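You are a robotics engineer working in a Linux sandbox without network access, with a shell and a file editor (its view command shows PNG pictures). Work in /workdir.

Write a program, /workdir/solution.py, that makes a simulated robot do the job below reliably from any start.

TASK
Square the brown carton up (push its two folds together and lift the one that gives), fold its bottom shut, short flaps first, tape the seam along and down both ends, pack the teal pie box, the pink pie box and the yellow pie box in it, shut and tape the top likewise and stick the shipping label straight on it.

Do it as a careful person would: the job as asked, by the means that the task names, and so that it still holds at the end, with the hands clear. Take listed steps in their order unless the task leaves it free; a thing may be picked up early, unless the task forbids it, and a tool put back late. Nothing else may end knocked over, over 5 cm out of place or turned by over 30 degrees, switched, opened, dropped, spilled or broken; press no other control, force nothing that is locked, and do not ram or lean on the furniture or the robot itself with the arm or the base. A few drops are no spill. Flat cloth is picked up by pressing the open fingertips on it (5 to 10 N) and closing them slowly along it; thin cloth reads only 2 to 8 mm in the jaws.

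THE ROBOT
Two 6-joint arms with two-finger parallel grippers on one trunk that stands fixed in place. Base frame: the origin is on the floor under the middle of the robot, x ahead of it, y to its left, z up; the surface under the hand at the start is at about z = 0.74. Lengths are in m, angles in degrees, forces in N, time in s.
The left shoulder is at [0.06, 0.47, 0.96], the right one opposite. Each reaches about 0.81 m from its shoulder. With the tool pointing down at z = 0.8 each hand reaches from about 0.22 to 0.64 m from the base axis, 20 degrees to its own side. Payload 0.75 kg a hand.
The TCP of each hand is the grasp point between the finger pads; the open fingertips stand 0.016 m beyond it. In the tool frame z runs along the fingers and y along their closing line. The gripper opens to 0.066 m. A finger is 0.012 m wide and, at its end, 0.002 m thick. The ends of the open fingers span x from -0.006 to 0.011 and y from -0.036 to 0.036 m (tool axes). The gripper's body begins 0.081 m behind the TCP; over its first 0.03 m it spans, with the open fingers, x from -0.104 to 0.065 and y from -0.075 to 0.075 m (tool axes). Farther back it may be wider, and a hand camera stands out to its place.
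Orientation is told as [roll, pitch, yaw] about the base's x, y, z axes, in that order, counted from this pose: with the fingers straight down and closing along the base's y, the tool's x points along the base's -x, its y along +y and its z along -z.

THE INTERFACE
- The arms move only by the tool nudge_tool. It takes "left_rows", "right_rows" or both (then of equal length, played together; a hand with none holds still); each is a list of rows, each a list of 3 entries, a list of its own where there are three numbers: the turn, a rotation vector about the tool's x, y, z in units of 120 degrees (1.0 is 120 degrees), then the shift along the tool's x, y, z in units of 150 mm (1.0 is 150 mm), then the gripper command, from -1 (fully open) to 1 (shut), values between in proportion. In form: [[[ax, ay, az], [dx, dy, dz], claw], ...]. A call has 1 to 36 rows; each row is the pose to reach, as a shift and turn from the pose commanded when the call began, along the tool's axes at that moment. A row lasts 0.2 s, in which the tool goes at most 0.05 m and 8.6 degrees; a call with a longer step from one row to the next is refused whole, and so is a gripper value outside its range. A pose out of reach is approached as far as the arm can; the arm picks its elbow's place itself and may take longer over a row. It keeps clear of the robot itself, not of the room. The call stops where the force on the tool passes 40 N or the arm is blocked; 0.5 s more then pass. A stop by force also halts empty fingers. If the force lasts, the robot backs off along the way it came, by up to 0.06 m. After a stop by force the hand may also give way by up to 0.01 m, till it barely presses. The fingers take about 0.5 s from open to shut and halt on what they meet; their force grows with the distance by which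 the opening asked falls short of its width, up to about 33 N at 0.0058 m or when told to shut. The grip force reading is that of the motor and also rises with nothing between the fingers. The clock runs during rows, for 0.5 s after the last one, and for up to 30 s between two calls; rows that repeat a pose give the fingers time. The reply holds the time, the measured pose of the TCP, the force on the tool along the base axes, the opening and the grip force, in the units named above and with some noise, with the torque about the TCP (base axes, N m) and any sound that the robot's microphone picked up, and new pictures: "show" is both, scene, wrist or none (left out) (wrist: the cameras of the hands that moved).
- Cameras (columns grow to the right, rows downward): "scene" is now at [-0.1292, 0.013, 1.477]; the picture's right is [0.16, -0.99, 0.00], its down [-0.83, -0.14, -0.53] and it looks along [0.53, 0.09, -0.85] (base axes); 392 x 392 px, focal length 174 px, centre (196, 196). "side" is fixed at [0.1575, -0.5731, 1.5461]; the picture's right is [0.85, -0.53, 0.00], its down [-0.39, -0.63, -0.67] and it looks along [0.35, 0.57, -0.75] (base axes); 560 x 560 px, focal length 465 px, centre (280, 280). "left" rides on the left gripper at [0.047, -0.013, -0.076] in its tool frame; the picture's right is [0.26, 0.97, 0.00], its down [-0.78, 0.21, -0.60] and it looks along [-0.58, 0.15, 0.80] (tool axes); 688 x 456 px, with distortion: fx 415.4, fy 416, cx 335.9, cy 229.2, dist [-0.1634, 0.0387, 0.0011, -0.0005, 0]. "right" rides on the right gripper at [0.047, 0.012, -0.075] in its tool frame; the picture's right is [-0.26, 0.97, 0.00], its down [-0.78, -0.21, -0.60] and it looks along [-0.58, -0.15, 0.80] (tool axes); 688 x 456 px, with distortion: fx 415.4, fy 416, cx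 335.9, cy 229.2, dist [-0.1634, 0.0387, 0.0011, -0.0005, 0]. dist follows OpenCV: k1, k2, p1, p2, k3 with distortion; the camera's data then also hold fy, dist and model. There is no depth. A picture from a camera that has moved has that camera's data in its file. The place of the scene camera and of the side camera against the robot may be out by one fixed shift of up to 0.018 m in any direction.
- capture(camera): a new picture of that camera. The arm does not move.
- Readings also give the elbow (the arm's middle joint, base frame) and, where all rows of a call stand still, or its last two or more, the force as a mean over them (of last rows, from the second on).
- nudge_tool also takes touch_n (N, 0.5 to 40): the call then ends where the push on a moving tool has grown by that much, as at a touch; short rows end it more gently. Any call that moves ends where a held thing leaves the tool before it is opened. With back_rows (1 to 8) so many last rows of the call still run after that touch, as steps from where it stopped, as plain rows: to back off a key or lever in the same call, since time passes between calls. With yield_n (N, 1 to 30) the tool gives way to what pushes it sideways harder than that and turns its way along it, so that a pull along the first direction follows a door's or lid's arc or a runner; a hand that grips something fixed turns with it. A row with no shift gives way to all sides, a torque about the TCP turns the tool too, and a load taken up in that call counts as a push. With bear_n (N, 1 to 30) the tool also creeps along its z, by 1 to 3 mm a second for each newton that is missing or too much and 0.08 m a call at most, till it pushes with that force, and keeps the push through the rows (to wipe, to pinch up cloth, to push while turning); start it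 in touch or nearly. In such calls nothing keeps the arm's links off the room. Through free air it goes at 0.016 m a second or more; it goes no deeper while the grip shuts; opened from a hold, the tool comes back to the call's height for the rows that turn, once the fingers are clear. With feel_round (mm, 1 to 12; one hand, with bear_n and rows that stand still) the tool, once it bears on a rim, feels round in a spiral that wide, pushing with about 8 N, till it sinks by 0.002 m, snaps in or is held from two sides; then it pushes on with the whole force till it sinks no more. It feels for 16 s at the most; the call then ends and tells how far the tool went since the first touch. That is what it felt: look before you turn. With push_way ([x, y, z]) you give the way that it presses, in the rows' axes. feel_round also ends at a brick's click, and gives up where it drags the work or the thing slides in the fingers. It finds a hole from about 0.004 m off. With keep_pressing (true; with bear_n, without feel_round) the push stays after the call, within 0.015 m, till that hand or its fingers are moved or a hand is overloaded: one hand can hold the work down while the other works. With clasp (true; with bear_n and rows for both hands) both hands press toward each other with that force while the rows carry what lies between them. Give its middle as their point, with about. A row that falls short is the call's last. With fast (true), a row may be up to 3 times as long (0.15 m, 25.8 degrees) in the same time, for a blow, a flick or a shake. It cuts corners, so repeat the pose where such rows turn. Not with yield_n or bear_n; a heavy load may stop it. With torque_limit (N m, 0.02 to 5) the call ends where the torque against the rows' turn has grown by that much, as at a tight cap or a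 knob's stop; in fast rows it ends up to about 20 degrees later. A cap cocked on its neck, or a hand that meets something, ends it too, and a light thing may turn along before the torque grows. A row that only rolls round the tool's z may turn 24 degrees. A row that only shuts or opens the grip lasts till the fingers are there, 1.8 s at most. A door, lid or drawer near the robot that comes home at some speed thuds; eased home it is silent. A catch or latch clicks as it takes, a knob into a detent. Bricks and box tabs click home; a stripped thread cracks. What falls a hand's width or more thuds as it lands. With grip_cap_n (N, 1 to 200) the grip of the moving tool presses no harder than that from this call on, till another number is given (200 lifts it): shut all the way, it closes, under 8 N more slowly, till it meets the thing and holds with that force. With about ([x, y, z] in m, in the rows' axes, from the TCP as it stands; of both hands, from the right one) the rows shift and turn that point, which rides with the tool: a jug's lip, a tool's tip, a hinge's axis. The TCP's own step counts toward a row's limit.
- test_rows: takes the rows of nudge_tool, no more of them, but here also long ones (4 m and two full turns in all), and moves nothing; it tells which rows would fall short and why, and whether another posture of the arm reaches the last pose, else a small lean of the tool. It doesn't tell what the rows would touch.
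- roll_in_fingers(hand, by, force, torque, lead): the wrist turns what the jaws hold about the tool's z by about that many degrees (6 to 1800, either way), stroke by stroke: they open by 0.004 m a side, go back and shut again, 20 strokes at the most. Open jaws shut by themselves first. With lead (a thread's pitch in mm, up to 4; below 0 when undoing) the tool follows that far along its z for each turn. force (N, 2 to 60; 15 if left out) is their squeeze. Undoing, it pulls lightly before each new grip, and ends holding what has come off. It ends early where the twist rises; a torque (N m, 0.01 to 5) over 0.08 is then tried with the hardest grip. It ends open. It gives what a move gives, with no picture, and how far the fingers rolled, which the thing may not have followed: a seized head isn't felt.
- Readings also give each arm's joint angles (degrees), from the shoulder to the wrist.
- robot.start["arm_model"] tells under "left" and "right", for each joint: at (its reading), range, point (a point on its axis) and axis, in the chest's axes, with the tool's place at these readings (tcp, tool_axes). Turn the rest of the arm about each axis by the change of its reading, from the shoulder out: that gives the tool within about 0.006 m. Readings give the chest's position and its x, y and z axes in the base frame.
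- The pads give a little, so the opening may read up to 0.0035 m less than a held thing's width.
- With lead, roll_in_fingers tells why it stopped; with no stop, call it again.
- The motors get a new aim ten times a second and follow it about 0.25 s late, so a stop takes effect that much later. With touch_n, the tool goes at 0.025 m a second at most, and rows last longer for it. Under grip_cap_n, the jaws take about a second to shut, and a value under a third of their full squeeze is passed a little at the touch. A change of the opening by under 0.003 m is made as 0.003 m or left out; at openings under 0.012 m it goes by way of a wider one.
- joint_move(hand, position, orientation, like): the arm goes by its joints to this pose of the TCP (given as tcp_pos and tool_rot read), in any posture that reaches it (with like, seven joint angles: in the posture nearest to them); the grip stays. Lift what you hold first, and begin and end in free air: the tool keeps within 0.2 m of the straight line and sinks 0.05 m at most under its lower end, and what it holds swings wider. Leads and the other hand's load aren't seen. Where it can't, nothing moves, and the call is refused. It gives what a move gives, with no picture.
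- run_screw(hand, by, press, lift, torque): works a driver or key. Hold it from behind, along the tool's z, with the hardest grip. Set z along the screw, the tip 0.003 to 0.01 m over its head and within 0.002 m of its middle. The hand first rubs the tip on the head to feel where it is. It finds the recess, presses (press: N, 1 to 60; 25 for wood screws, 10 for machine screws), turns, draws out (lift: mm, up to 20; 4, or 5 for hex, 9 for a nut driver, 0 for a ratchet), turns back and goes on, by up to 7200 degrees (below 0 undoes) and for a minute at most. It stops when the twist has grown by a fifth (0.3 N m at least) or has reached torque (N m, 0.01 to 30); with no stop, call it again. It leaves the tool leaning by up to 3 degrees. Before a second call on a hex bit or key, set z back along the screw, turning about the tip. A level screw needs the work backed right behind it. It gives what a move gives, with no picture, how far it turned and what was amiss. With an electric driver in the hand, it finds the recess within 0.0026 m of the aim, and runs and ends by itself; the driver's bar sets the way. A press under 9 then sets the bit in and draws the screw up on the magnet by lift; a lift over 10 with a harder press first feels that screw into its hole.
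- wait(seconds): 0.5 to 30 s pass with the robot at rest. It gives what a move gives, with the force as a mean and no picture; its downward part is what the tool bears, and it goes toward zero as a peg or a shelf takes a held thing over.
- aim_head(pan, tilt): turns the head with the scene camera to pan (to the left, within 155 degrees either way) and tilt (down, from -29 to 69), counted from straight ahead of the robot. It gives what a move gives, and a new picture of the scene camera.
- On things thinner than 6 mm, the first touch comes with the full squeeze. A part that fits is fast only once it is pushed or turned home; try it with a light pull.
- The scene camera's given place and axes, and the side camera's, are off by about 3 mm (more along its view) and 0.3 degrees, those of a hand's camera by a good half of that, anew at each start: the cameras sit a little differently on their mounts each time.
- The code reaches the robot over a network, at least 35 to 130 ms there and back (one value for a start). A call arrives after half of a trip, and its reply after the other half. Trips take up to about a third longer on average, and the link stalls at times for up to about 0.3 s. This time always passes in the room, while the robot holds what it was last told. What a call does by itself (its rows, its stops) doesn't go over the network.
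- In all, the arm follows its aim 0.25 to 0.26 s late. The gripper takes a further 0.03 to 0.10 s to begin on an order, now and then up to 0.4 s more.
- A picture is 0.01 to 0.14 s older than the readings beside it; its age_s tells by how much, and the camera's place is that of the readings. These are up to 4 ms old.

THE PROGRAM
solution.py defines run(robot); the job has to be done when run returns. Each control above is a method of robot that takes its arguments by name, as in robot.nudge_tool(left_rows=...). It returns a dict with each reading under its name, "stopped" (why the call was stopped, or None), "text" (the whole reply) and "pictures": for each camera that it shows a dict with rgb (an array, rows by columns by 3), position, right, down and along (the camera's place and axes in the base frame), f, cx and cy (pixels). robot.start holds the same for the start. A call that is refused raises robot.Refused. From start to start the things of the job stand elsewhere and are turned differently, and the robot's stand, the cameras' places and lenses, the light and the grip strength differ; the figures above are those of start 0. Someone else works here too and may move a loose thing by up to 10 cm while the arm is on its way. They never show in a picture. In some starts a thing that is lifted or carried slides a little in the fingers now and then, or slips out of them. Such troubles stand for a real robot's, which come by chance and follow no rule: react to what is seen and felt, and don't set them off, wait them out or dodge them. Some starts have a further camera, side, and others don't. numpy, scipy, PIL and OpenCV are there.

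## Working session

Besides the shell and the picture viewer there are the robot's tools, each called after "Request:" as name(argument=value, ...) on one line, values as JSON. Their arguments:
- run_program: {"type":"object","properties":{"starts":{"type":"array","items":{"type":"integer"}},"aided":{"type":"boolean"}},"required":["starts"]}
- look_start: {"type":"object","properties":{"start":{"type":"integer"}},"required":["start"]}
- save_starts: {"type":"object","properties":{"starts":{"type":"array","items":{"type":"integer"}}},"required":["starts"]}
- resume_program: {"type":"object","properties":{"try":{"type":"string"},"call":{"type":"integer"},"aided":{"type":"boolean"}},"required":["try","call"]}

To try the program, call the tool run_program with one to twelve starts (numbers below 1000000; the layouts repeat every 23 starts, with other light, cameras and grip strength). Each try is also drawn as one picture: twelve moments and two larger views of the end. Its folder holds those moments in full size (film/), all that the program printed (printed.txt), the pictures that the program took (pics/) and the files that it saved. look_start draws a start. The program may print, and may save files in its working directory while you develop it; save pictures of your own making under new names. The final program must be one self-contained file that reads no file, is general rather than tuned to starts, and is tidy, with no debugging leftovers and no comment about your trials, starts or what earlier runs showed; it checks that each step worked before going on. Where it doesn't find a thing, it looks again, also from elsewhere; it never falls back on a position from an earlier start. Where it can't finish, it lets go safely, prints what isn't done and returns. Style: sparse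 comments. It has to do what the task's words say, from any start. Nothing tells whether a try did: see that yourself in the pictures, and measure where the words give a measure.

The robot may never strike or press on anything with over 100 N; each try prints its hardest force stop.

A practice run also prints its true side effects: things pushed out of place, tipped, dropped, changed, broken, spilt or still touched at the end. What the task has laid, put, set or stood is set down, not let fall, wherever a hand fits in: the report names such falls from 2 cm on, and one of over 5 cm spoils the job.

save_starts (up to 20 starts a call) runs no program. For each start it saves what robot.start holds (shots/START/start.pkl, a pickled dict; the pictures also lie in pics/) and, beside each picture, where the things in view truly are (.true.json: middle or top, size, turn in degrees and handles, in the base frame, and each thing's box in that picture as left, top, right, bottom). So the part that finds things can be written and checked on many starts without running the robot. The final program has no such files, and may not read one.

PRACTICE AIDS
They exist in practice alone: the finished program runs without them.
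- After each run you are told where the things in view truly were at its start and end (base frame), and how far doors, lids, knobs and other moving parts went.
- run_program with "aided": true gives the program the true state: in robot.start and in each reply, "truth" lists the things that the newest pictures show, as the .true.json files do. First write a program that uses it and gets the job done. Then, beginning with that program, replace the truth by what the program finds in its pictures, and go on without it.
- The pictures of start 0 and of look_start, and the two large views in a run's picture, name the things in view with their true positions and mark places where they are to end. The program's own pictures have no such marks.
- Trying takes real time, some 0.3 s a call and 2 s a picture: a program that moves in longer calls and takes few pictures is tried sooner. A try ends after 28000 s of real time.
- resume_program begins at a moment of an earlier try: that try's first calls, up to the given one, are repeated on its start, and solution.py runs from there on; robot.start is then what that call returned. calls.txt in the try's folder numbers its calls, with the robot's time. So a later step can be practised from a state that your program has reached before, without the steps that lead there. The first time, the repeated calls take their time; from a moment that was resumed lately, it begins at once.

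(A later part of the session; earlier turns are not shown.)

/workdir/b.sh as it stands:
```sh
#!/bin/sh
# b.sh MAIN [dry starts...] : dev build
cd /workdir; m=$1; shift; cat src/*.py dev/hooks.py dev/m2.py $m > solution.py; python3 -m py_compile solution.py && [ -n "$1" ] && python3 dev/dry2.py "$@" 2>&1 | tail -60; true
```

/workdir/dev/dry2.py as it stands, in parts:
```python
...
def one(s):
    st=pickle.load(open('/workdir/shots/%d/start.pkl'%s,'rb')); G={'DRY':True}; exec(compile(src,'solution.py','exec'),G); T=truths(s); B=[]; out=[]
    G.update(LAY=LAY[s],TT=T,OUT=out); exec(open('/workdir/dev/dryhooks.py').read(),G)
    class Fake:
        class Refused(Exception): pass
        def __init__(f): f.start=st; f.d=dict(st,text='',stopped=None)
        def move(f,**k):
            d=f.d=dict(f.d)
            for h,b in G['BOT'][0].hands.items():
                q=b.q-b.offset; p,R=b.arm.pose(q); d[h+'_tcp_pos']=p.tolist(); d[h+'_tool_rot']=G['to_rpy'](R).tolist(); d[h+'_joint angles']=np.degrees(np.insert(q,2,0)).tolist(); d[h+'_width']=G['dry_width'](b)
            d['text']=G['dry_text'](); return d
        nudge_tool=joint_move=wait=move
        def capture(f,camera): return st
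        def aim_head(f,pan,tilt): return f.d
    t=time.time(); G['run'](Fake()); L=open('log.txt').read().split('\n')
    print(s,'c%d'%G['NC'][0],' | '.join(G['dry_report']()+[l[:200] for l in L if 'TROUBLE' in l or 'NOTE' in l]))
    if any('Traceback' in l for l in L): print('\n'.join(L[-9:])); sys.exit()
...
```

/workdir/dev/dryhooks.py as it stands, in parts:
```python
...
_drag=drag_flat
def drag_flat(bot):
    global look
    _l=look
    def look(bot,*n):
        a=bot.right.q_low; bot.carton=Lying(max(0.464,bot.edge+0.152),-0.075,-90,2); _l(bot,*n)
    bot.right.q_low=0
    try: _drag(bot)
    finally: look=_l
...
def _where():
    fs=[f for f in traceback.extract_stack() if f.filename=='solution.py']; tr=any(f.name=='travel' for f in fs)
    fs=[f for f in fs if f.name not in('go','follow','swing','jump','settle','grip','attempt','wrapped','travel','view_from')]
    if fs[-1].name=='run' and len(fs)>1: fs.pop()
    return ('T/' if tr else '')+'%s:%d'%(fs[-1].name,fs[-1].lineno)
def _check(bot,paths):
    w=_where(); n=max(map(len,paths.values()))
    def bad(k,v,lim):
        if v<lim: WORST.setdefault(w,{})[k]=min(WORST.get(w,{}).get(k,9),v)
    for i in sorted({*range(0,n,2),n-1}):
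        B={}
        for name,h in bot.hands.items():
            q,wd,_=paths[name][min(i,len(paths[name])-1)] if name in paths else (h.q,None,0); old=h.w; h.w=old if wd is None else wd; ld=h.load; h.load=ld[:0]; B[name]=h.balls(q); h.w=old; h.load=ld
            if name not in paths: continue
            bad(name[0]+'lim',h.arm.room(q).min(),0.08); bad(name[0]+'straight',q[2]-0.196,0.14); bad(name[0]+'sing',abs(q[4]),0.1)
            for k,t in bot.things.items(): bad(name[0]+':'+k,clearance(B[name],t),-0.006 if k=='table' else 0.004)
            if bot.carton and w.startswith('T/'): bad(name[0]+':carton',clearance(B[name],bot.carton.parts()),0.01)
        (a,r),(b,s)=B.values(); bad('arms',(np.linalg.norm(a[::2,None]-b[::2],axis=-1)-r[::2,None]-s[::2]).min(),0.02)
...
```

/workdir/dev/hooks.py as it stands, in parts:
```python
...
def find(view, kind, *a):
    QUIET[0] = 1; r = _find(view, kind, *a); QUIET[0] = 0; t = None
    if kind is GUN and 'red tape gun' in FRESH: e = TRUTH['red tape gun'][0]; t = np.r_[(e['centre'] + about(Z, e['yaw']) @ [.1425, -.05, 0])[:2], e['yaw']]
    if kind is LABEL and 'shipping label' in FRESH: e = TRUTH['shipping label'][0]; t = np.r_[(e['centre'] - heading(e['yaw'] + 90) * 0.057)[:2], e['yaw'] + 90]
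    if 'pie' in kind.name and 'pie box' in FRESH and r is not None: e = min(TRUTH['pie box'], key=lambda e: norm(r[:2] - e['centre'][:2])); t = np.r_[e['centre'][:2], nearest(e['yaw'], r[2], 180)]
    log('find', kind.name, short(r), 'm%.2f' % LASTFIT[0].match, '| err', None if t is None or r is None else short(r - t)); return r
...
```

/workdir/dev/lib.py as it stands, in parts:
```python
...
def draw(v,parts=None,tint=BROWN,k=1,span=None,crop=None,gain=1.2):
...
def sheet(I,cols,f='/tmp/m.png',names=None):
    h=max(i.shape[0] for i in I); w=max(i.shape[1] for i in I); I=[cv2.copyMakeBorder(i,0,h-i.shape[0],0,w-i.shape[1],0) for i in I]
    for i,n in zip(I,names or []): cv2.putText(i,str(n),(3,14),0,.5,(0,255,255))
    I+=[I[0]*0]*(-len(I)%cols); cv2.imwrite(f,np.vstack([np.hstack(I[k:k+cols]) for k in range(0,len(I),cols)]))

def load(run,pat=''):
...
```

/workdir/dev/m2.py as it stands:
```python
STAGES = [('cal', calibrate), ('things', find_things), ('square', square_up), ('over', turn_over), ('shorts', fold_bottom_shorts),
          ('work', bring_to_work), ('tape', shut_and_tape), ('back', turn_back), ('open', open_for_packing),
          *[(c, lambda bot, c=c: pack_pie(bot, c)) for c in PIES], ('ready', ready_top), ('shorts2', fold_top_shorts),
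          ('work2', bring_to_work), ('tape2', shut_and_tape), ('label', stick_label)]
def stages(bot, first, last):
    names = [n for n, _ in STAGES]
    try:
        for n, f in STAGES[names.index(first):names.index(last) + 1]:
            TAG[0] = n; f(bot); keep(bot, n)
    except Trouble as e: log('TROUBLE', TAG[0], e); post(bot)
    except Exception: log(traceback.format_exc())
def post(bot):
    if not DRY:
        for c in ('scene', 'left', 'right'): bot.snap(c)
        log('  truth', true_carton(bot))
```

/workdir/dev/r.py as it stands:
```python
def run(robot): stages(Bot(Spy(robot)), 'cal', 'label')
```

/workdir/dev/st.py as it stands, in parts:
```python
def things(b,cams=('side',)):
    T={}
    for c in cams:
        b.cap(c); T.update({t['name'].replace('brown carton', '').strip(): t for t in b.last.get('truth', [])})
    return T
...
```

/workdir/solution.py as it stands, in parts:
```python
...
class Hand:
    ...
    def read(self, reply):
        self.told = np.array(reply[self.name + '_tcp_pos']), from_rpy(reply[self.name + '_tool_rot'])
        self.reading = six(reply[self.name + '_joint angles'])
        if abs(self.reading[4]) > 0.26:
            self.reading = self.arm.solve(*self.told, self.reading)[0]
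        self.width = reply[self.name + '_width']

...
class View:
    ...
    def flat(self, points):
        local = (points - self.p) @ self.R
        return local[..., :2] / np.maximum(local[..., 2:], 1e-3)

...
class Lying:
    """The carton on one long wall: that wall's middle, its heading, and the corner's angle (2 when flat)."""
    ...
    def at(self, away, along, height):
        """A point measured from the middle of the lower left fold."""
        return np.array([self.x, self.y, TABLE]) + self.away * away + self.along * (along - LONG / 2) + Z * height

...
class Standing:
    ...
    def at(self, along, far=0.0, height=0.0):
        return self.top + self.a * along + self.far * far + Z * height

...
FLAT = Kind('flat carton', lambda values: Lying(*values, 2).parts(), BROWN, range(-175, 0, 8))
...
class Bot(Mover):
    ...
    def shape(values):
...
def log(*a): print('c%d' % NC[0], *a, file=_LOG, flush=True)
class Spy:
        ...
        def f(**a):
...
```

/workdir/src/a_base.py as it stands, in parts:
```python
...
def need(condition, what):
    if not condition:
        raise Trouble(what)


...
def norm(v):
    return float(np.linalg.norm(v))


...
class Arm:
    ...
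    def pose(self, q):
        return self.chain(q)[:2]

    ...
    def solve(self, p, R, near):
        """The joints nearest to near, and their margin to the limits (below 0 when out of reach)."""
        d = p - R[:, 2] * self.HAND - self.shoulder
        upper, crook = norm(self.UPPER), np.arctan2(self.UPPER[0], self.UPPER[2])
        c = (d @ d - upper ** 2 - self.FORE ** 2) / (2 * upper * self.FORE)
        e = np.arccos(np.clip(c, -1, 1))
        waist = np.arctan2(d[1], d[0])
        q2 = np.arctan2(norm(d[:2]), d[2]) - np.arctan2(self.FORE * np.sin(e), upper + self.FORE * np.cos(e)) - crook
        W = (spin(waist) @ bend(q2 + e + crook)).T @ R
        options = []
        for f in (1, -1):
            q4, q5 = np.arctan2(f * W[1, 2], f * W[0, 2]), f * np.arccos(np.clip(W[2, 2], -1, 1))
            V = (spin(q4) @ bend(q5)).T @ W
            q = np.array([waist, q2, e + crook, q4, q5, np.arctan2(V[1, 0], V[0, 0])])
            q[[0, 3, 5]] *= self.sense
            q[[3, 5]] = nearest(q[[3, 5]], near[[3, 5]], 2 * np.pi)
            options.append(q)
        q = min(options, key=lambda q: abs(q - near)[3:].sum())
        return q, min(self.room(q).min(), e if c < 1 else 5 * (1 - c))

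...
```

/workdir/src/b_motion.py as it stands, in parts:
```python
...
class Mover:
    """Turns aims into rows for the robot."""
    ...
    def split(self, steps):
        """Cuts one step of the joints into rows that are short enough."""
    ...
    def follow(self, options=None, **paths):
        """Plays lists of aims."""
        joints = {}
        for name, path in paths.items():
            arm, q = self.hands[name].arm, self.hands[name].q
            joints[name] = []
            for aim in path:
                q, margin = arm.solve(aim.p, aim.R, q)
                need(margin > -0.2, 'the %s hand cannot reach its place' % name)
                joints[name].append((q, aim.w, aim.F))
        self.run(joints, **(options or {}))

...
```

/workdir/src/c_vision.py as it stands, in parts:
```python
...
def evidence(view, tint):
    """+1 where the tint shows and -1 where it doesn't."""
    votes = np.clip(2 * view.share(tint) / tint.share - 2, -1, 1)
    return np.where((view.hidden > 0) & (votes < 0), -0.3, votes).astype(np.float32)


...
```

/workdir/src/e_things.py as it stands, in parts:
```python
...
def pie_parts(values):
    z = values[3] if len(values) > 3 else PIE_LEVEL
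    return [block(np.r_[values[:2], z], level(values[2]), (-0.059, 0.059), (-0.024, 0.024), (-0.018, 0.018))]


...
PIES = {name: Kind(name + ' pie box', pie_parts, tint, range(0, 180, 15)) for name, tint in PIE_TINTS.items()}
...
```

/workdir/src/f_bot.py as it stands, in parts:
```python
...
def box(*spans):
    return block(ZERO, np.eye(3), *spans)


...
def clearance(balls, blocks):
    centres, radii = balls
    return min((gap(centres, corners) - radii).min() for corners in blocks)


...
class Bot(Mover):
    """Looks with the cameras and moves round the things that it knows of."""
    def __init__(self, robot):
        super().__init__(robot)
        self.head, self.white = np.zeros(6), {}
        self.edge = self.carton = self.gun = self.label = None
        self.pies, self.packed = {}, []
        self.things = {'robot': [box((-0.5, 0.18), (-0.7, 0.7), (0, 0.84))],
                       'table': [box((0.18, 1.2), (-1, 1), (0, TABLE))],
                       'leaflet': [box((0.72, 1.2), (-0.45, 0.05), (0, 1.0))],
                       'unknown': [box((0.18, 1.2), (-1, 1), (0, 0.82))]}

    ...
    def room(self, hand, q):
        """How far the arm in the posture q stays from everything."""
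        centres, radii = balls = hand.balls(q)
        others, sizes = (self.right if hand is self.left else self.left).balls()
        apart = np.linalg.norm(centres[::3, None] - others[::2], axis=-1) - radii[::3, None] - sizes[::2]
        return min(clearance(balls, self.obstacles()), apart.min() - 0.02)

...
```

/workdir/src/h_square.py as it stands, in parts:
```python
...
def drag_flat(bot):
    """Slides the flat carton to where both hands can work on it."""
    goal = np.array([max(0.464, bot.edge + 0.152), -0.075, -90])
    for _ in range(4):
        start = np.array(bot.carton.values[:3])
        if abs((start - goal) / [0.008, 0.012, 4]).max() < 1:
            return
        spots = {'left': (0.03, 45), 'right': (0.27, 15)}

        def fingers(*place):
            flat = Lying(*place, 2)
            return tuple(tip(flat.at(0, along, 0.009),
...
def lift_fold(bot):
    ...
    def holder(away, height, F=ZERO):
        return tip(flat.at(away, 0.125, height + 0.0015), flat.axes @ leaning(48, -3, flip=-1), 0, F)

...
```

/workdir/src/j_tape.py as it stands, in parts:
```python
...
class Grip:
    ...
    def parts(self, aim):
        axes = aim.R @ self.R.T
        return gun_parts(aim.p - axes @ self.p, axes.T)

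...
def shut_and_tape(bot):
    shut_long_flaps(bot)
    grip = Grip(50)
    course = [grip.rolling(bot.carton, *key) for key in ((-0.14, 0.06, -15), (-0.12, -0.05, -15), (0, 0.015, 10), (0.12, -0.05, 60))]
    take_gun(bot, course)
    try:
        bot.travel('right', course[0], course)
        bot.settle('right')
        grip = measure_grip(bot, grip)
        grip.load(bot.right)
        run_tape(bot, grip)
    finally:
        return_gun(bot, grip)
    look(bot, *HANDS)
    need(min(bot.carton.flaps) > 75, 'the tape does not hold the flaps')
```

```bash
cd /workdir && python3 - <<'E'
def sub(f,a,b):
    s=open(f).read(); assert a in s,(f,a); open(f,'w').write(s.replace(a,b,1))
sub('dev/m2.py',"log('TROUBLE', TAG[0], e); post(bot)","log('TROUBLE', TAG[0], e, [f.lineno for f in traceback.extract_tb(e.__traceback__)][1:]); post(bot)")
sub('src/f_bot.py',"'robot': [box((-0.5, 0.18), (-0.7, 0.7), (0, 0.84))]","'robot': [box((-0.5, 0.16), (-0.7, 0.7), (0, 0.825))]")
sub('src/h_square.py','''    goal = np.array([max(0.464, bot.edge + 0.152), -0.075, -90])
''','''    goal = flat_place(bot)
''')
sub('src/h_square.py','''def drag_flat(bot):''','''def flat_place(bot):
    """Where both hands can work on the flat carton, clear of the feeder."""
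    for y in np.arange(-0.075, -0.12, -0.01):
        place = np.array([max(0.47, bot.edge + 0.152), y, -90])
        if clearance((np.concatenate(FLAT.shape(place)), 0), bot.things['feeder']) > 0.005:
            break
    return place


def drag_flat(bot):''')
sub('src/h_square.py','''    """Slides the flat carton to where both hands can work on it."""\n''','''    """Slides the flat carton into place under the fingertips."""\n''')
sub('src/h_square.py',"flat.at(away, 0.125, height + 0.0015)","flat.at(away, min(0.125, flat.y + 0.2), height + 0.0015)")
sub('dev/dryhooks.py',"a=bot.right.q_low; bot.carton=Lying(max(0.464,bot.edge+0.152),-0.075,-90,2)","bot.carton=Lying(*flat_place(bot),2)")
sub('dev/dryhooks.py',"    bot.right.q_low=0\n","")
E
cat > l.sh <<'E'
#!/bin/sh
for n in "$@"; do sed -n "${n}p" /workdir/solution.py | cut -c1-170 | sed "s/^ */$n: /"; done
E
chmod +x l.sh; ./b.sh dev/r.py 22 2>&1 | cut -c1-900
```

```text
22 c210 T/face:973 l:carton -0 | push_folds:1299 r:gun 3 | push_folds:1301 r:gun 3 | turn_over:1367 arms 18 | c210 TROUBLE tape the right hand cannot reach its place [1699, 1559, 1003, 24]
```

```bash
cd /workdir && ./l.sh 1699 1559 1003; sed -n '/def jmove/,/^    def [a-z]/p;/def jgo/,/^    def [a-z]/p;/def best/,/^    def [a-z]/p' dev/bot3.py | head -50; grep -h -E "^(at|grip|lift|over) c" runs/060*/log.txt | cut -c1-200
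```

```text
1699: shut_long_flaps(bot)
1559: bot.travel('right', on_far_flap(70).up(0.09))
1003: need(hand.arm.solve(aim.p, aim.R, goal)[1] > -0.1, 'the %s hand cannot reach its place' % name)
    def jmove(s, name, p, R, then=(), near=None):
        h = s.h[name]; q = solve(h, p, R, then) if near is None else h.arm.ik(np.array(p), R, np.r_[0, 0, 0, near])[0]; h.way = np.sign(q - h.q); h.bias = np.zeros(6); h.F = O3
        qc = h.order(q); cp, cR = h.arm.fk(qc)
        s.note(s.r.joint_move(hand=name, position=cp.tolist(), orientation=to_rpy(cR).tolist(), like=np.insert(np.degrees(qc), 2, 0).tolist()))
        h.q = q; h.cmd = (cp, cR)
        if s.last.get('stopped'): log('JSTOP', s.last['stopped'])
    def play(s, paths, **kw):
    def jgo(s, **t):
        Q = {a: solve(s.h[a], v['p'], v['R'], v.get('then', ())) for a, v in t.items()}
        n = max(int(np.ceil(abs(Q[a] - s.h[a].q).max() / 0.1)) for a in t) + 1
        return s.play({a: [(q, v.get('w', s.h[a].w), O3) for q in np.linspace(s.h[a].q, Q[a], n + 1)[1:]] for a, v in t.items()})
    def settle(s, *names, tol=0.0015, tries=3):
at c497 r p [ 0.455 -0.498  0.771] dp [-0.5 -1.2  0.4] dq [-0.3 -0.2  0.1  0.5 -0.3 -0.8] F [-4.  0.  4.] w 0.0449 q [   2   22  130  -74   13 -104]
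grip c498 r p [ 0.457 -0.497  0.773] dp [ 1.4 -0.3  1.8] dq [-0.2 -0.3  0.  -0.5 -0.4  0.4] F [-6.  2.  9.] w 0.0232
lift c499 r p [ 0.459 -0.498  0.977] dp [ 3.5 -0.9  6.1] dq [-0.2 -0.4 -0.5 -0.  -0.4 -0.2] F [  2.  -0. -10.] w 0.022 q [   2   -5  117  -17   44 -165]
lift c500 GP [-189.1   33.    -4.5] pitch 50.3 wchk 16.6 tilt 27 w 0.022
```

```bash
cd /workdir && python3 - <<'E'
def sub(f,a,b):
    s=open(f).read(); assert a in s,(f,a); open(f,'w').write(s.replace(a,b,1))
sub('src/a_base.py',"        e = np.arccos(np.clip(c, -1, 1))\n","        e = np.arccos(np.clip(c, -1, 0.988))\n")
sub('src/a_base.py',"return q, min(self.room(q).min(), e if c < 1 else 5 * (1 - c))","return q, min(self.room(q).min(), e if c < 0.988 else 5 * (0.988 - c))")
sub('src/b_motion.py',"need(margin > -0.2, 'the %s hand","need(margin > -1, 'the %s hand")
sub('src/f_bot.py',"goal)[1] > -0.1, 'the %s hand","goal)[1] > -1, 'the %s hand")
sub('dev/dryhooks.py',"bad(name[0]+'straight',q[2]-0.196,0.14); ","")
open('dev/dryhooks.py','a').write('''
def _short(h,aims):
    w=_where()
    for a in aims:
        d=norm(h.arm.pose(h.arm.solve(a.p,a.R,h.q)[0])[0]-a.p)
        if d>0.0015: WORST.setdefault(w,{})[h.name[0]+'short']=max(WORST.get(w,{}).get(h.name[0]+'short',0),d)
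_follow=Mover.follow; _travel=Bot.travel
def follow(s,options=None,**paths):
    for n,p in paths.items(): _short(s.hands[n],p)
    _follow(s,options,**paths)
def travel(s,name,aim,then=()): _short(s.hands[name],[aim]); _travel(s,name,aim,then)
Mover.follow=follow; Bot.travel=travel
''')
sub('dev/dryhooks.py',"'travel','view_from')]","'travel','face','touch','withdraw','pinch','let_go','play','dab','_short')]")
sub('dev/dryhooks.py',"    w=_where(); n=max(map(len,paths.values()))\n","    w=_where(); n=max(map(len,paths.values())); first=True\n")
sub('dev/dryhooks.py',"if bot.carton and w.startswith('T/'): bad(name[0]+':carton',clearance(B[name],bot.carton.parts()),0.01)","if bot.carton and w.startswith('T/') and i: bad(name[0]+':carton',clearance(B[name],bot.carton.parts()),0.008)")
sub('dev/dryhooks.py',"'%s:%d'%(fs[-1].name,fs[-1].lineno)","'%s:%d%s'%(fs[-1].name[:9],fs[-1].lineno,'b' if TAG[0].endswith('2') else '')")
E
./b.sh dev/r.py 22 2>&1 | cut -c1-2500
```

```text
22 c595 T/look:1170 arms 14 | push_fold:1299 r:gun 3 | push_fold:1301 r:gun 3 | turn_over:1367 arms 18 | shut_long:1559 rshort 12 | shut_long:1568 lshort 3 | take_gun:1628 r:gun -11 | take_gun:1632 rlim 72 | shut_and_:1704 rshort 13 | T/shut_and_:1704 rlim 10 | take_pie:1828 l:teal -15 l:pink -15 l:yellow -15 | bend_flap:1793 arms 1 | take_gun:1628b r:gun -11 | take_gun:1632b rlim 72 | stick_lab:1910 l:feeder -2 | stick_lab:1920 rshort 2
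```

```bash
cd /workdir && sed -i 's/for key in ((-0.14, 0.06, -15)/for key in ((-0.14, 0.035, -15)/' src/j_tape.py && ./b.sh dev/r.py && (python3 dev/dry2.py $(seq 0 10) > /tmp/d1.txt 2>&1; python3 dev/dry2.py $(seq 11 21) > /tmp/d2.txt 2>&1); cat > dev/agg.py <<'E'
import sys,re,collections
W=collections.defaultdict(dict)
for l in sys.stdin:
    m=re.match(r'(\d+) c\d+ ?(.*)',l)
    if not m: print(l[:200].rstrip()); continue
    for it in m[2].split(' | '):
        if 'TROUBLE' in it or 'NOTE' in it: print(m[1],it); continue
        t=it.split()
        for k,v in zip(t[1::2],t[2::2]): d=W[(t[0].rstrip('b'),re.sub('teal|pink|yellow','pie',k))]; d[m[1]]=(max if 'short' in k else min)(int(v),d.get(m[1],int(v)))
for (w,k),d in sorted(W.items(),key=lambda x:int(x[0][0].split(':')[1])):
    o=sorted(d.items(),key=lambda x:x[1]*(-1 if 'short' in k else 1)); print(w,k,'n%d'%len(d),' '.join('%s:%d'%x for x in o[:4]))
E
cat /tmp/d1.txt /tmp/d2.txt | python3 dev/agg.py
```

```text
0 c522 TROUBLE tape2 the right hand cannot reach its place [1702, 1625, 420, 65, 402, 24]
10 c295 TROUBLE tape the right hand cannot reach its place [1710, 1647, 420, 65, 402, 24]
14 c255 TROUBLE tape the right hand cannot reach its place [1702, 1626, 420, 65, 402, 24]
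15 c293 TROUBLE tape the right hand cannot reach its place [1710, 1647, 420, 65, 402, 24]
19 c295 TROUBLE tape the right hand cannot reach its place [1710, 1647, 420, 65, 402, 24]
T/look:1170 arms n17 2:14 3:14 5:14 7:14
T/look:1170 rlim n1 11:68
T/drag_flat:1219 lsing n12 10:4 7:16 11:46 18:48
drag_flat:1221 lsing n13 11:10 0:12 18:12 4:13
drag_flat:1221 l:pie n4 4:3 7:3 13:3 18:3
drag_flat:1222 lsing n13 0:1 9:1 17:8 14:9
drag_flat:1222 l:pie n5 4:-12 7:-4 13:-4 18:-4
drag_flat:1224 lsing n21 5:0 13:1 14:2 1:3
drag_flat:1224 l:pie n14 11:-12 19:-12 1:-9 4:-8
drag_flat:1226 lsing n21 13:1 2:9 6:9 0:10
drag_flat:1226 l:pie n12 11:-12 19:-12 1:-9 9:-7
lift_fold:1252 llim n21 13:41 6:45 2:46 0:49
lift_fold:1252 r:gun n3 17:-5 5:2 9:2
lift_fold:1253 llim n21 13:47 2:52 6:52 8:55
lift_fold:1253 r:gun n3 17:-5 5:2 9:2
lift_fold:1256 llim n21 13:33 6:38 2:39 0:43
lift_fold:1257 llim n21 13:25 6:31 2:32 8:35
lift_fold:1259 r:gun n2 17:-1 9:2
lift_fold:1264 llim n21 13:25 6:31 2:32 8:35
push_fold:1291 l:pie n1 19:3
push_fold:1292 l:pie n3 19:2 1:4 11:4
push_fold:1299 r:gun n4 8:3 14:3 20:3 21:3
push_fold:1301 l:pie n3 19:-2 4:2 11:4
push_fold:1301 r:gun n4 8:3 14:3 20:3 21:3
push_fold:1304 l:pie n4 19:-2 4:-1 11:1 1:2
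turn_over:1367 arms n22 13:17 0:18 1:18 2:18
shut_long:1559 rshort n22 0:12 1:12 2:12 3:12
shut_long:1568 lshort n22 2:3 3:3 4:3 5:3
T/take_gun:1617 rlim n9 0:-672 14:-460 11:-284 1:-268
take_gun:1625 rlim n8 14:-771 11:-281 1:-259 15:-246
take_gun:1626 rlim n3 1:-137 11:-68 19:29
take_gun:1626 rsing n4 11:49 15:54 19:70 10:88
take_gun:1628 r:gun n21 0:-11 1:-11 2:-11 3:-11
take_gun:1628 rlim n1 1:43
take_gun:1628 rsing n3 11:49 19:70 10:88
take_gun:1632 rlim n9 11:-423 15:-411 1:-372 19:-352
take_gun:1632 rsing n3 11:47 15:63 19:96
T/return_gu:1644 rlim n3 1:-43 13:13 2:77
return_gu:1645 rlim n2 1:-12 10:19
return_gu:1647 rlim n2 11:-146 1:31
return_gu:1647 rsing n3 11:24 1:71 13:97
return_gu:1649 rsing n3 1:37 13:76 11:82
return_gu:1650 rsing n2 1:37 13:76
return_gu:1651 rsing n3 1:64 11:70 13:94
return_gu:1651 rlim n1 11:68
T/shut_and_:1704 rlim n9 11:-438 15:-428 1:-404 19:-374
bend_flap:1793 arms n18 0:1 1:1 2:1 3:1
T/take_pie:1813 llim n2 8:-155 11:75
take_pie:1813 lshort n1 12:6
take_pie:1824 llim n1 8:-170
take_pie:1826 llim n1 8:-172
take_pie:1826 l:feeder n1 12:1
take_pie:1828 l:pie n18 0:-15 1:-15 2:-15 3:-15
take_pie:1828 llim n1 8:-172
take_pie:1832 llim n1 8:-172
take_pie:1833 llim n1 8:-168
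T/pack_pie:1851 llim n1 8:-163
pack_pie:1852 lshort n3 13:9 2:7 6:7
pack_pie:1854 llim n3 13:-9 2:13 6:13
pack_pie:1856 llim n3 13:-42 6:-5 2:-4
pack_pie:1859 llim n3 13:-42 6:-5 2:-4
pack_pie:1861 lshort n3 13:9 2:7 6:7
pack_pie:1861 llim n3 6:19 13:19 2:20
T/stick_lab:1904 l:carton n1 4:-1
stick_lab:1905 llim n1 4:2
stick_lab:1908 llim n1 4:-68
stick_lab:1910 l:feeder n17 1:-2 2:-2 3:-2 4:-2
stick_lab:1910 llim n1 4:-68
stick_lab:1911 llim n1 4:-51
stick_lab:1920 rshort n17 1:2 2:2 3:2 4:2
```

Request:
run_program(starts=[22,0,2,9], aided=true)

```text
start 22: the program ran to its end; ended at 99 s after 68 calls; force stops 0; side effects: none; picture: runs/067_start22/film.png
truly, at the start (base frame, m): brown carton middle [0.465, -0.065, 0.742], turned -90.0 degrees; pie box middle [0.43, 0.125, 0.762], turned 0.0 degrees; brown carton inside top [0.42, -0.065, 0.818], turned -90.0 degrees; pie box middle [0.43, 0.205, 0.762], turned 0.0 degrees; pie box middle [0.43, 0.285, 0.762], turned 0.0 degrees; shipping label middle [0.62, 0.16, 0.815], turned -90.0 degrees; order tray middle [0.43, 0.205, 0.745], turned -90.0 degrees; brown carton left bottom flap middle [0.38, -0.035, 0.748], turned to 0.0 degrees (shut 90.0, open 0.0); brown carton front bottom flap middle [0.376, -0.065, 0.742], turned to 0.0 degrees (shut 90.0, open 0.0); brown carton back bottom flap middle [0.376, -0.215, 0.751], turned to 0.0 degrees (shut 90.0, open 0.0); brown carton left wall middle [0.465, -0.035, 0.748], turned to 2.0 degrees (shut 90.0, open 0.0); brown carton right bottom flap middle [0.38, -0.245, 0.744], turned to -0.0 degrees (shut 90.0, open 0.0); brown carton back wall middle [0.465, -0.215, 0.751], turned to 178.0 degrees (shut 90.0, open 0.0); brown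 carton right wall middle [0.465, -0.245, 0.744], turned to 2.0 degrees (shut 90.0, open 0.0); label feeder middle [0.646, 0.16, 0.777], turned -90.0 degrees; brown carton left top flap middle [0.55, -0.035, 0.748], turned to 0.0 degrees (shut 90.0, open 0.0)
truly, at the end (base frame, m): brown carton middle [0.465, -0.065, 0.742], turned -90.0 degrees; pie box middle [0.43, 0.125, 0.762], turned 0.0 degrees; brown carton inside top [0.42, -0.065, 0.818], turned -90.0 degrees; pie box middle [0.43, 0.205, 0.762], turned 0.0 degrees; pie box middle [0.43, 0.285, 0.762], turned 0.0 degrees; shipping label middle [0.62, 0.16, 0.815], turned -90.0 degrees; red tape gun middle [0.499, -0.47, 0.773], turned 0.0 degrees; brown carton left bottom flap middle [0.38, -0.035, 0.748], turned to 0.0 degrees (shut 90.0, open 0.0); tool tray middle [0.5, -0.47, 0.745], turned -90.0 degrees; brown carton front bottom flap middle [0.376, -0.065, 0.742], turned to 0.0 degrees (shut 90.0, open 0.0); brown carton left wall middle [0.465, -0.035, 0.748], turned to 2.0 degrees (shut 90.0, open 0.0); brown carton left top flap middle [0.55, -0.035, 0.748], turned to 0.0 degrees (shut 90.0, open 0.0); brown carton back bottom flap middle [0.376, -0.215, 0.751], turned to 0.0 degrees (shut 90.0, open 0.0); order tray middle [0.43, 0.205, 0.745], turned -90.0 degrees; brown carton front top flap middle [0.554, -0.065, 0.742], turned to 0.0 degrees (shut 90.0, open 0.0); brown carton back wall middle [0.465, -0.215, 0.751], turned to 178.0 degrees (shut 90.0, open 0.0)
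truly, parts that move: brown carton left bottom flap turns from 90 (shut) to 0 (open) degrees: 0 at the start, 0 to 0 on the way, 0 at the end; brown carton front bottom flap turns from 90 (shut) to 0 (open) degrees: 0 at the start, 0 to 0 on the way, 0 at the end; brown carton back bottom flap turns from 90 (shut) to 0 (open) degrees: 0 at the start, 0 to 0 on the way, 0 at the end; brown carton left wall turns from 90 (shut) to 0 (open) degrees: 2 at the start, 2 to 2 on the way, 2 at the end; brown carton right bottom flap turns from 90 (shut) to 0 (open) degrees: -0 at the start, -0 to -0 on the way, -0 at the end; brown carton back wall turns from 90 (shut) to 0 (open) degrees: 178 at the start, 178 to 178 on the way, 178 at the end; brown carton right wall turns from 90 (shut) to 0 (open) degrees: 2 at the start, 2 to 2 on the way, 2 at the end; brown carton left top flap turns from 90 (shut) to 0 (open) degrees: 0 at the start, 0 to 0 on the way, 0 at the end

start 0: the program ran to its end; ended at 99 s after 68 calls; force stops 0; side effects: none; picture: runs/067_start0/film.png
truly, at the start (base frame, m): brown carton middle [0.454, -0.076, 0.742], turned -101.0 degrees; pie box middle [0.452, 0.135, 0.762], turned 7.0 degrees; brown carton inside top [0.41, -0.068, 0.818], turned -101.0 degrees; pie box middle [0.441, 0.214, 0.762], turned 7.0 degrees; pie box middle [0.431, 0.294, 0.762], turned 7.0 degrees; shipping label middle [0.629, 0.208, 0.815], turned -119.0 degrees; brown carton left bottom flap middle [0.376, -0.031, 0.748], turned to 0.0 degrees (shut 90.0, open 0.0); brown carton front bottom flap middle [0.367, -0.06, 0.742], turned to 0.0 degrees (shut 90.0, open 0.0); order tray middle [0.441, 0.214, 0.745], turned -83.0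 degrees; brown carton back bottom flap middle [0.339, -0.208, 0.751], turned to 0.0 degrees (shut 90.0, open 0.0); brown carton left wall middle [0.46, -0.047, 0.748], turned to 2.0 degrees (shut 90.0, open 0.0); label feeder middle [0.652, 0.196, 0.777], turned -119.0 degrees; brown carton right bottom flap middle [0.338, -0.238, 0.744], turned to -0.0 degrees (shut 90.0, open 0.0); brown carton back wall middle [0.427, -0.224, 0.751], turned to 178.0 degrees (shut 90.0, open 0.0); brown carton left top flap middle [0.543, -0.062, 0.748], turned to 0.0 degrees (shut 90.0, open 0.0); brown carton right wall middle [0.421, -0.254, 0.744], turned to 2.0 degrees (shut 90.0, open 0.0)
truly, at the end (base frame, m): brown carton middle [0.454, -0.076, 0.742], turned -101.0 degrees; pie box middle [0.452, 0.135, 0.762], turned 7.0 degrees; brown carton inside top [0.41, -0.068, 0.818], turned -101.0 degrees; pie box middle [0.441, 0.214, 0.762], turned 7.0 degrees; pie box middle [0.431, 0.294, 0.762], turned 7.0 degrees; shipping label middle [0.629, 0.208, 0.815], turned -119.0 degrees; red tape gun middle [0.533, -0.495, 0.773], turned 24.0 degrees; brown carton left bottom flap middle [0.376, -0.031, 0.748], turned to 0.0 degrees (shut 90.0, open 0.0); tool tray middle [0.534, -0.495, 0.745], turned -66.0 degrees; brown carton front bottom flap middle [0.367, -0.06, 0.742], turned to 0.0 degrees (shut 90.0, open 0.0); brown carton left wall middle [0.46, -0.047, 0.748], turned to 2.0 degrees (shut 90.0, open 0.0); brown carton back bottom flap middle [0.339, -0.208, 0.751], turned to 0.0 degrees (shut 90.0, open 0.0); brown carton left top flap middle [0.543, -0.062, 0.748], turned to 0.0 degrees (shut 90.0, open 0.0); brown carton right top flap middle [0.505, -0.269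, 0.744], turned to -0.0 degrees (shut 90.0, open 0.0); brown carton front top flap middle [0.542, -0.093, 0.742], turned to 0.0 degrees (shut 90.0, open 0.0); order tray middle [0.441, 0.214, 0.745], turned -83.0 degrees
truly, parts that move: brown carton left bottom flap turns from 90 (shut) to 0 (open) degrees: 0 at the start, 0 to 0 on the way, 0 at the end; brown carton front bottom flap turns from 90 (shut) to 0 (open) degrees: 0 at the start, 0 to 0 on the way, 0 at the end; brown carton back bottom flap turns from 90 (shut) to 0 (open) degrees: 0 at the start, 0 to 0 on the way, 0 at the end; brown carton left wall turns from 90 (shut) to 0 (open) degrees: 2 at the start, 2 to 2 on the way, 2 at the end; brown carton right bottom flap turns from 90 (shut) to 0 (open) degrees: -0 at the start, -0 to -0 on the way, -0 at the end; brown carton back wall turns from 90 (shut) to 0 (open) degrees: 178 at the start, 178 to 178 on the way, 178 at the end; brown carton left top flap turns from 90 (shut) to 0 (open) degrees: 0 at the start, 0 to 0 on the way, 0 at the end; brown carton right wall turns from 90 (shut) to 0 (open) degrees: 2 at the start, 2 to 2 on the way, 2 at the end

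start 2: the program ran to its end; ended at 104 s after 68 calls; force stops 0; side effects: none; picture: runs/067_start2/film.png
truly, at the start (base frame, m): brown carton middle [0.515, -0.115, 0.742], turned -90.0 degrees; pie box middle [0.532, 0.221, 0.762], turned 88.0 degrees; brown carton inside top [0.47, -0.115, 0.818], turned -90.0 degrees; pie box middle [0.452, 0.223, 0.762], turned 88.0 degrees; pie box middle [0.372, 0.225, 0.762], turned 88.0 degrees; shipping label middle [0.67, 0.11, 0.815], turned -90.0 degrees; brown carton left bottom flap middle [0.43, -0.085, 0.748], turned to 0.0 degrees (shut 90.0, open 0.0); brown carton front bottom flap middle [0.426, -0.115, 0.742], turned to 0.0 degrees (shut 90.0, open 0.0); brown carton left wall middle [0.515, -0.085, 0.748], turned to 2.0 degrees (shut 90.0, open 0.0); brown carton back bottom flap middle [0.426, -0.265, 0.751], turned to 0.0 degrees (shut 90.0, open 0.0); brown carton left top flap middle [0.6, -0.085, 0.748], turned to 0.0 degrees (shut 90.0, open 0.0); brown carton back wall middle [0.515, -0.265, 0.751], turned to 178.0 degrees (shut 90.0, open 0.0); brown carton front top flap middle [0.604, -0.115, 0.742], turned to 0.0 degrees (shut 90.0, open 0.0); order tray middle [0.452, 0.223, 0.745], turned -2.0 degrees; brown carton back top flap middle [0.604, -0.265, 0.751], turned to 0.0 degrees (shut 90.0, open 0.0); label feeder middle [0.696, 0.11, 0.777], turned -90.0 degrees
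truly, at the end (base frame, m): brown carton middle [0.515, -0.115, 0.742], turned -90.0 degrees; pie box middle [0.532, 0.221, 0.762], turned 88.0 degrees; brown carton inside top [0.47, -0.115, 0.818], turned -90.0 degrees; pie box middle [0.452, 0.223, 0.762], turned 88.0 degrees; pie box middle [0.372, 0.225, 0.762], turned 88.0 degrees; shipping label middle [0.67, 0.11, 0.815], turned -90.0 degrees; red tape gun middle [0.549, -0.52, 0.773], turned 0.0 degrees; tool tray middle [0.55, -0.52, 0.745], turned -90.0 degrees; brown carton left bottom flap middle [0.43, -0.085, 0.748], turned to 0.0 degrees (shut 90.0, open 0.0); brown carton front bottom flap middle [0.426, -0.115, 0.742], turned to 0.0 degrees (shut 90.0, open 0.0); brown carton left wall middle [0.515, -0.085, 0.748], turned to 2.0 degrees (shut 90.0, open 0.0); brown carton right bottom flap middle [0.43, -0.295, 0.744], turned to -0.0 degrees (shut 90.0, open 0.0); brown carton right wall middle [0.515, -0.295, 0.744], turned to 2.0 degrees (shut 90.0, open 0.0); brown carton back bottom flap middle [0.426, -0.265, 0.751], turned to 0.0 degrees (shut 90.0, open 0.0); brown carton back wall middle [0.515, -0.265, 0.751], turned to 178.0 degrees (shut 90.0, open 0.0); order tray middle [0.452, 0.223, 0.745], turned -2.0 degrees
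truly, parts that move: brown carton left bottom flap turns from 90 (shut) to 0 (open) degrees: 0 at the start, 0 to 0 on the way, 0 at the end; brown carton front bottom flap turns from 90 (shut) to 0 (open) degrees: 0 at the start, 0 to 0 on the way, 0 at the end; brown carton left wall turns from 90 (shut) to 0 (open) degrees: 2 at the start, 2 to 2 on the way, 2 at the end; brown carton back bottom flap turns from 90 (shut) to 0 (open) degrees: 0 at the start, 0 to 0 on the way, 0 at the end; brown carton left top flap turns from 90 (shut) to 0 (open) degrees: 0 at the start, 0 to 0 on the way, 0 at the end; brown carton back wall turns from 90 (shut) to 0 (open) degrees: 178 at the start, 178 to 178 on the way, 178 at the end; brown carton front top flap turns from 90 (shut) to 0 (open) degrees: 0 at the start, 0 to 0 on the way, 0 at the end; brown carton back top flap turns from 90 (shut) to 0 (open) degrees: 0 at the start, 0 to 0 on the way, 0 at the end

start 9: the program ran to its end; ended at 103 s after 68 calls; force stops 0; side effects: none; picture: runs/067_start9/film.png
truly, at the start (base frame, m): brown carton middle [0.429, -0.1, 0.742], turned -103.0 degrees; pie box middle [0.448, 0.114, 0.762], turned -2.0 degrees; brown carton inside top [0.386, -0.09, 0.818], turned -103.0 degrees; pie box middle [0.451, 0.194, 0.762], turned -2.0 degrees; pie box middle [0.453, 0.274, 0.762], turned -2.0 degrees; shipping label middle [0.67, 0.162, 0.815], turned -119.0 degrees; brown carton front bottom flap middle [0.343, -0.08, 0.742], turned to 0.0 degrees (shut 90.0, open 0.0); brown carton left bottom flap middle [0.353, -0.052, 0.748], turned to 0.0 degrees (shut 90.0, open 0.0); order tray middle [0.451, 0.194, 0.745], turned -92.0 degrees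; brown carton back bottom flap middle [0.309, -0.226, 0.751], turned to 0.0 degrees (shut 90.0, open 0.0); brown carton left wall middle [0.436, -0.071, 0.748], turned to 2.0 degrees (shut 90.0, open 0.0); brown carton back wall middle [0.395, -0.246, 0.751], turned to 178.0 degrees (shut 90.0, open 0.0); brown carton left top flap middle [0.519, -0.09, 0.748], turned to 0.0 degrees (shut 90.0, open 0.0); brown carton front top flap middle [0.516, -0.12, 0.742], turned to 0.0 degrees (shut 90.0, open 0.0); brown carton back top flap middle [0.482, -0.266, 0.751], turned to 0.0 degrees (shut 90.0, open 0.0); label feeder middle [0.692, 0.149, 0.777], turned -119.0 degrees
truly, at the end (base frame, m): brown carton middle [0.429, -0.1, 0.742], turned -103.0 degrees; pie box middle [0.448, 0.114, 0.762], turned -2.0 degrees; brown carton inside top [0.386, -0.09, 0.818], turned -103.0 degrees; pie box middle [0.451, 0.194, 0.762], turned -2.0 degrees; pie box middle [0.453, 0.274, 0.762], turned -2.0 degrees; shipping label middle [0.67, 0.162, 0.815], turned -119.0 degrees; red tape gun middle [0.528, -0.482, 0.773], turned -12.0 degrees; brown carton left bottom flap middle [0.353, -0.052, 0.748], turned to 0.0 degrees (shut 90.0, open 0.0); tool tray middle [0.528, -0.482, 0.745], turned -102.0 degrees; brown carton front bottom flap middle [0.343, -0.08, 0.742], turned to 0.0 degrees (shut 90.0, open 0.0); brown carton left wall middle [0.436, -0.071, 0.748], turned to 2.0 degrees (shut 90.0, open 0.0); brown carton right top flap middle [0.471, -0.295, 0.744], turned to -0.0 degrees (shut 90.0, open 0.0); brown carton left top flap middle [0.519, -0.09, 0.748], turned to 0.0 degrees (shut 90.0, open 0.0); brown carton back top flap middle [0.482, -0.266, 0.751],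 turned to 0.0 degrees (shut 90.0, open 0.0); order tray middle [0.451, 0.194, 0.745], turned -92.0 degrees; brown carton front top flap middle [0.516, -0.12, 0.742], turned to 0.0 degrees (shut 90.0, open 0.0)
truly, parts that move: brown carton front bottom flap turns from 90 (shut) to 0 (open) degrees: 0 at the start, 0 to 0 on the way, 0 at the end; brown carton left bottom flap turns from 90 (shut) to 0 (open) degrees: 0 at the start, 0 to 0 on the way, 0 at the end; brown carton back bottom flap turns from 90 (shut) to 0 (open) degrees: 0 at the start, 0 to 0 on the way, 0 at the end; brown carton left wall turns from 90 (shut) to 0 (open) degrees: 2 at the start, 2 to 2 on the way, 2 at the end; brown carton back wall turns from 90 (shut) to 0 (open) degrees: 178 at the start, 178 to 178 on the way, 178 at the end; brown carton left top flap turns from 90 (shut) to 0 (open) degrees: 0 at the start, 0 to 0 on the way, 0 at the end; brown carton front top flap turns from 90 (shut) to 0 (open) degrees: 0 at the start, 0 to 0 on the way, 0 at the end; brown carton back top flap turns from 90 (shut) to 0 (open) degrees: 0 at the start, 0 to 0 on the way, 0 at the end
```

```bash
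cd /workdir && cat > lg.sh <<'E'
#!/bin/sh
# lg.sh RUN [regex] [tail]
for d in /workdir/runs/$1*; do echo "== ${d##*/}"; grep -E "${2:-.}" $d/log.txt | grep -v -E "^c[0-9]+ +(fit|KEEP)" | sed 's/  */ /g; s/\[ /[/g' | tail -${3:-30} | cut -c1-${4:-200}; done
E
./lg.sh 067
```

```text
== 067_start0
c6 find flat carton 471 -76 -101 m1.00 | err None
c51 find flat carton 471 -76 -101 m1.00 | err None
c53 find tape gun 683 -478 25 m0.67 | err -0 5 0.64
c55 find teal pie box None m0.22 | err None
c55 find pink pie box None m0.74 | err None
c55 find yellow pie box None m0.48 | err None
c57 find teal pie box None m0.34 | err None
c57 find pink pie box None m0.41 | err None
c57 find yellow pie box None m0.78 | err None
c59 find teal pie box None m0.81 | err None
c59 find pink pie box None m0.43 | err None
c59 find yellow pie box None m0.05 | err None
c61 find teal pie box None m0.69 | err None
c61 find pink pie box None m0.56 | err None
c61 find yellow pie box None m0.23 | err None
c63 find teal pie box None m0.55 | err None
c63 find pink pie box None m0.79 | err None
c63 find yellow pie box None m1.00 | err None
c65 find teal pie box None m0.00 | err None
c65 find pink pie box None m0.00 | err None
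c65 find yellow pie box None m0.00 | err None
c65 TROUBLE things the teal pie box was not found [1151, 1146]
c68 truth [0.4545 -0.075 -100.5271 2. 1. ]
== 067_start2
c6 find flat carton 531 -116 -90 m0.99 | err None
c51 find flat carton 531 -116 -90 m0.99 | err None
c53 find tape gun 692 -565 1 m0.46 | err 1 5 1
c55 find teal pie box None m0.67 | err None
c55 find pink pie box None m0.38 | err None
c55 find yellow pie box None m0.45 | err None
c57 find teal pie box None m0.64 | err None
c57 find pink pie box None m0.24 | err None
c57 find yellow pie box None m0.33 | err None
c59 find teal pie box None m0.17 | err None
c59 find pink pie box None m0.40 | err None
c59 find yellow pie box None m0.73 | err None
c61 find teal pie box None m0.57 | err None
c61 find pink pie box None m0.64 | err None
c61 find yellow pie box None m1.00 | err None
c63 find teal pie box None m0.72 | err None
c63 find pink pie box None m0.56 | err None
c63 find yellow pie box None m0.48 | err None
c65 find teal pie box None m0.00 | err None
c65 find pink pie box None m0.00 | err None
c65 find yellow pie box None m0.00 | err None
c65 TROUBLE things the teal pie box was not found [1151, 1146]
c68 truth [0.515 -0.1135 -90. 2. 1. ]
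== 067_start22
c6 find flat carton 464 -62 -90 m0.99 | err None
c51 find flat carton 464 -62 -90 m0.99 | err None
c53 find tape gun 643 -517 0.38 m0.73 | err 2 3 0.38
c55 find teal pie box None m0.48 | err None
c55 find pink pie box None m0.69 | err None
c55 find yellow pie box None m0.53 | err None
c57 find teal pie box None m0.00 | err None
c57 find pink pie box None m0.45 | err None
c57 find yellow pie box None m0.55 | err None
c59 find teal pie box None m0.79 | err None
c59 find pink pie box None m0.45 | err None
c59 find yellow pie box None m0.05 | err None
c61 find teal pie box None m0.52 | err None
c61 find pink pie box None m0.60 | err None
c61 find yellow pie box None m0.21 | err None
c63 find teal pie box None m0.36 | err None
c63 find pink pie box None m0.64 | err None
c63 find yellow pie box None m0.51 | err None
c65 find teal pie box None m0.00 | err None
c65 find pink pie box None m0.00 | err None
c65 find yellow pie box None m0.00 | err None
c65 TROUBLE things the teal pie box was not found [1151, 1146]
c68 truth [0.465 -0.0635 -90. 2. 1. ]
== 067_start9
c6 find flat carton 425 -103 -103 m0.90 | err None
c51 find flat carton 425 -103 -103 m0.90 | err None
c53 find tape gun 651 -564 -13 m0.71 | err -6 -3 -0.58
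c55 find teal pie box None m0.44 | err None
c55 find pink pie box None m0.64 | err None
c55 find yellow pie box None m0.55 | err None
c57 find teal pie box None m0.00 | err None
c57 find pink pie box None m0.39 | err None
c57 find yellow pie box None m0.59 | err None
c59 find teal pie box None m0.84 | err None
c59 find pink pie box None m0.78 | err None
c59 find yellow pie box None m0.24 | err None
c61 find teal pie box None m0.62 | err None
c61 find pink pie box None m0.64 | err None
c61 find yellow pie box None m0.57 | err None
c63 find teal pie box None m0.00 | err None
c63 find pink pie box None m0.00 | err None
c63 find yellow pie box None m0.70 | err None
c65 find teal pie box None m0.00 | err None
c65 find pink pie box None m0.00 | err None
c65 find yellow pie box None m0.00 | err None
c65 TROUBLE things the teal pie box was not found [1151, 1146]
c68 truth [0.4296 -0.0988 -103.0153 2. 1. ]
```

```bash
cd /workdir && cat > /tmp/t13.py <<'E'
exec(open('/workdir/dev/lib.py').read())
_s=search; _f=fit; SC=[0,0]
def search(*a): r=_s(*a); SC[0]=r[0]; return r
def fit(*a): r=_f(*a); SC[1]=r; return r
I=[]
for s in (22,2):
    v=load('067_start%d'%s,'0055')[0]; P=[]
    for k in PIES.values():
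        r=find(v,k,(0.44,0.2),0.24,Lying(*v.carton).parts()); print(k.name,r,round(SC[0],2),SC[1]); P+=pie_parts(SC[1].values)
    I.append(draw(v,P,PIES['pink'].tint,k=.7)); I.append(cv2.resize(np.dstack([(evidence(v,k.tint)*127+127).astype(np.uint8) for k in PIES.values()]),None,fx=.7,fy=.7))
sheet(I,2)
E
python3 /tmp/t13.py
```

```text
teal pie box None 0.22 Fit(values=array([0.4333, 0.119 , 0.7226]), doubt=array([0.001 , 0.0011, 0.2596]), match=np.float64(0.48), count=24)
pink pie box None 0.28 Fit(values=array([0.432 , 0.2066, 0.5314]), doubt=array([0.001 , 0.001 , 0.2392]), match=np.float64(0.6896551724137931), count=40)
yellow pie box None 0.23 Fit(values=array([ 0.4317,  0.2886, -0.0239]), doubt=array([0.001 , 0.0011, 0.2244]), match=np.float64(0.5344827586206896), count=31)
teal pie box None 0.25 Fit(values=array([ 0.5341,  0.2247, 88.6637]), doubt=array([0.0011, 0.001 , 0.3361]), match=np.float64(0.6666666666666666), count=32)
pink pie box None 0.22 Fit(values=array([ 0.4522,  0.2262, 88.801 ]), doubt=array([0.0011, 0.001 , 0.2837]), match=np.float64(0.3793103448275862), count=22)
yellow pie box None 0.22 Fit(values=array([ 0.3739,  0.2279, 88.674 ]), doubt=array([0.001 , 0.001 , 0.3142]), match=np.float64(0.4482758620689655), count=26)
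```

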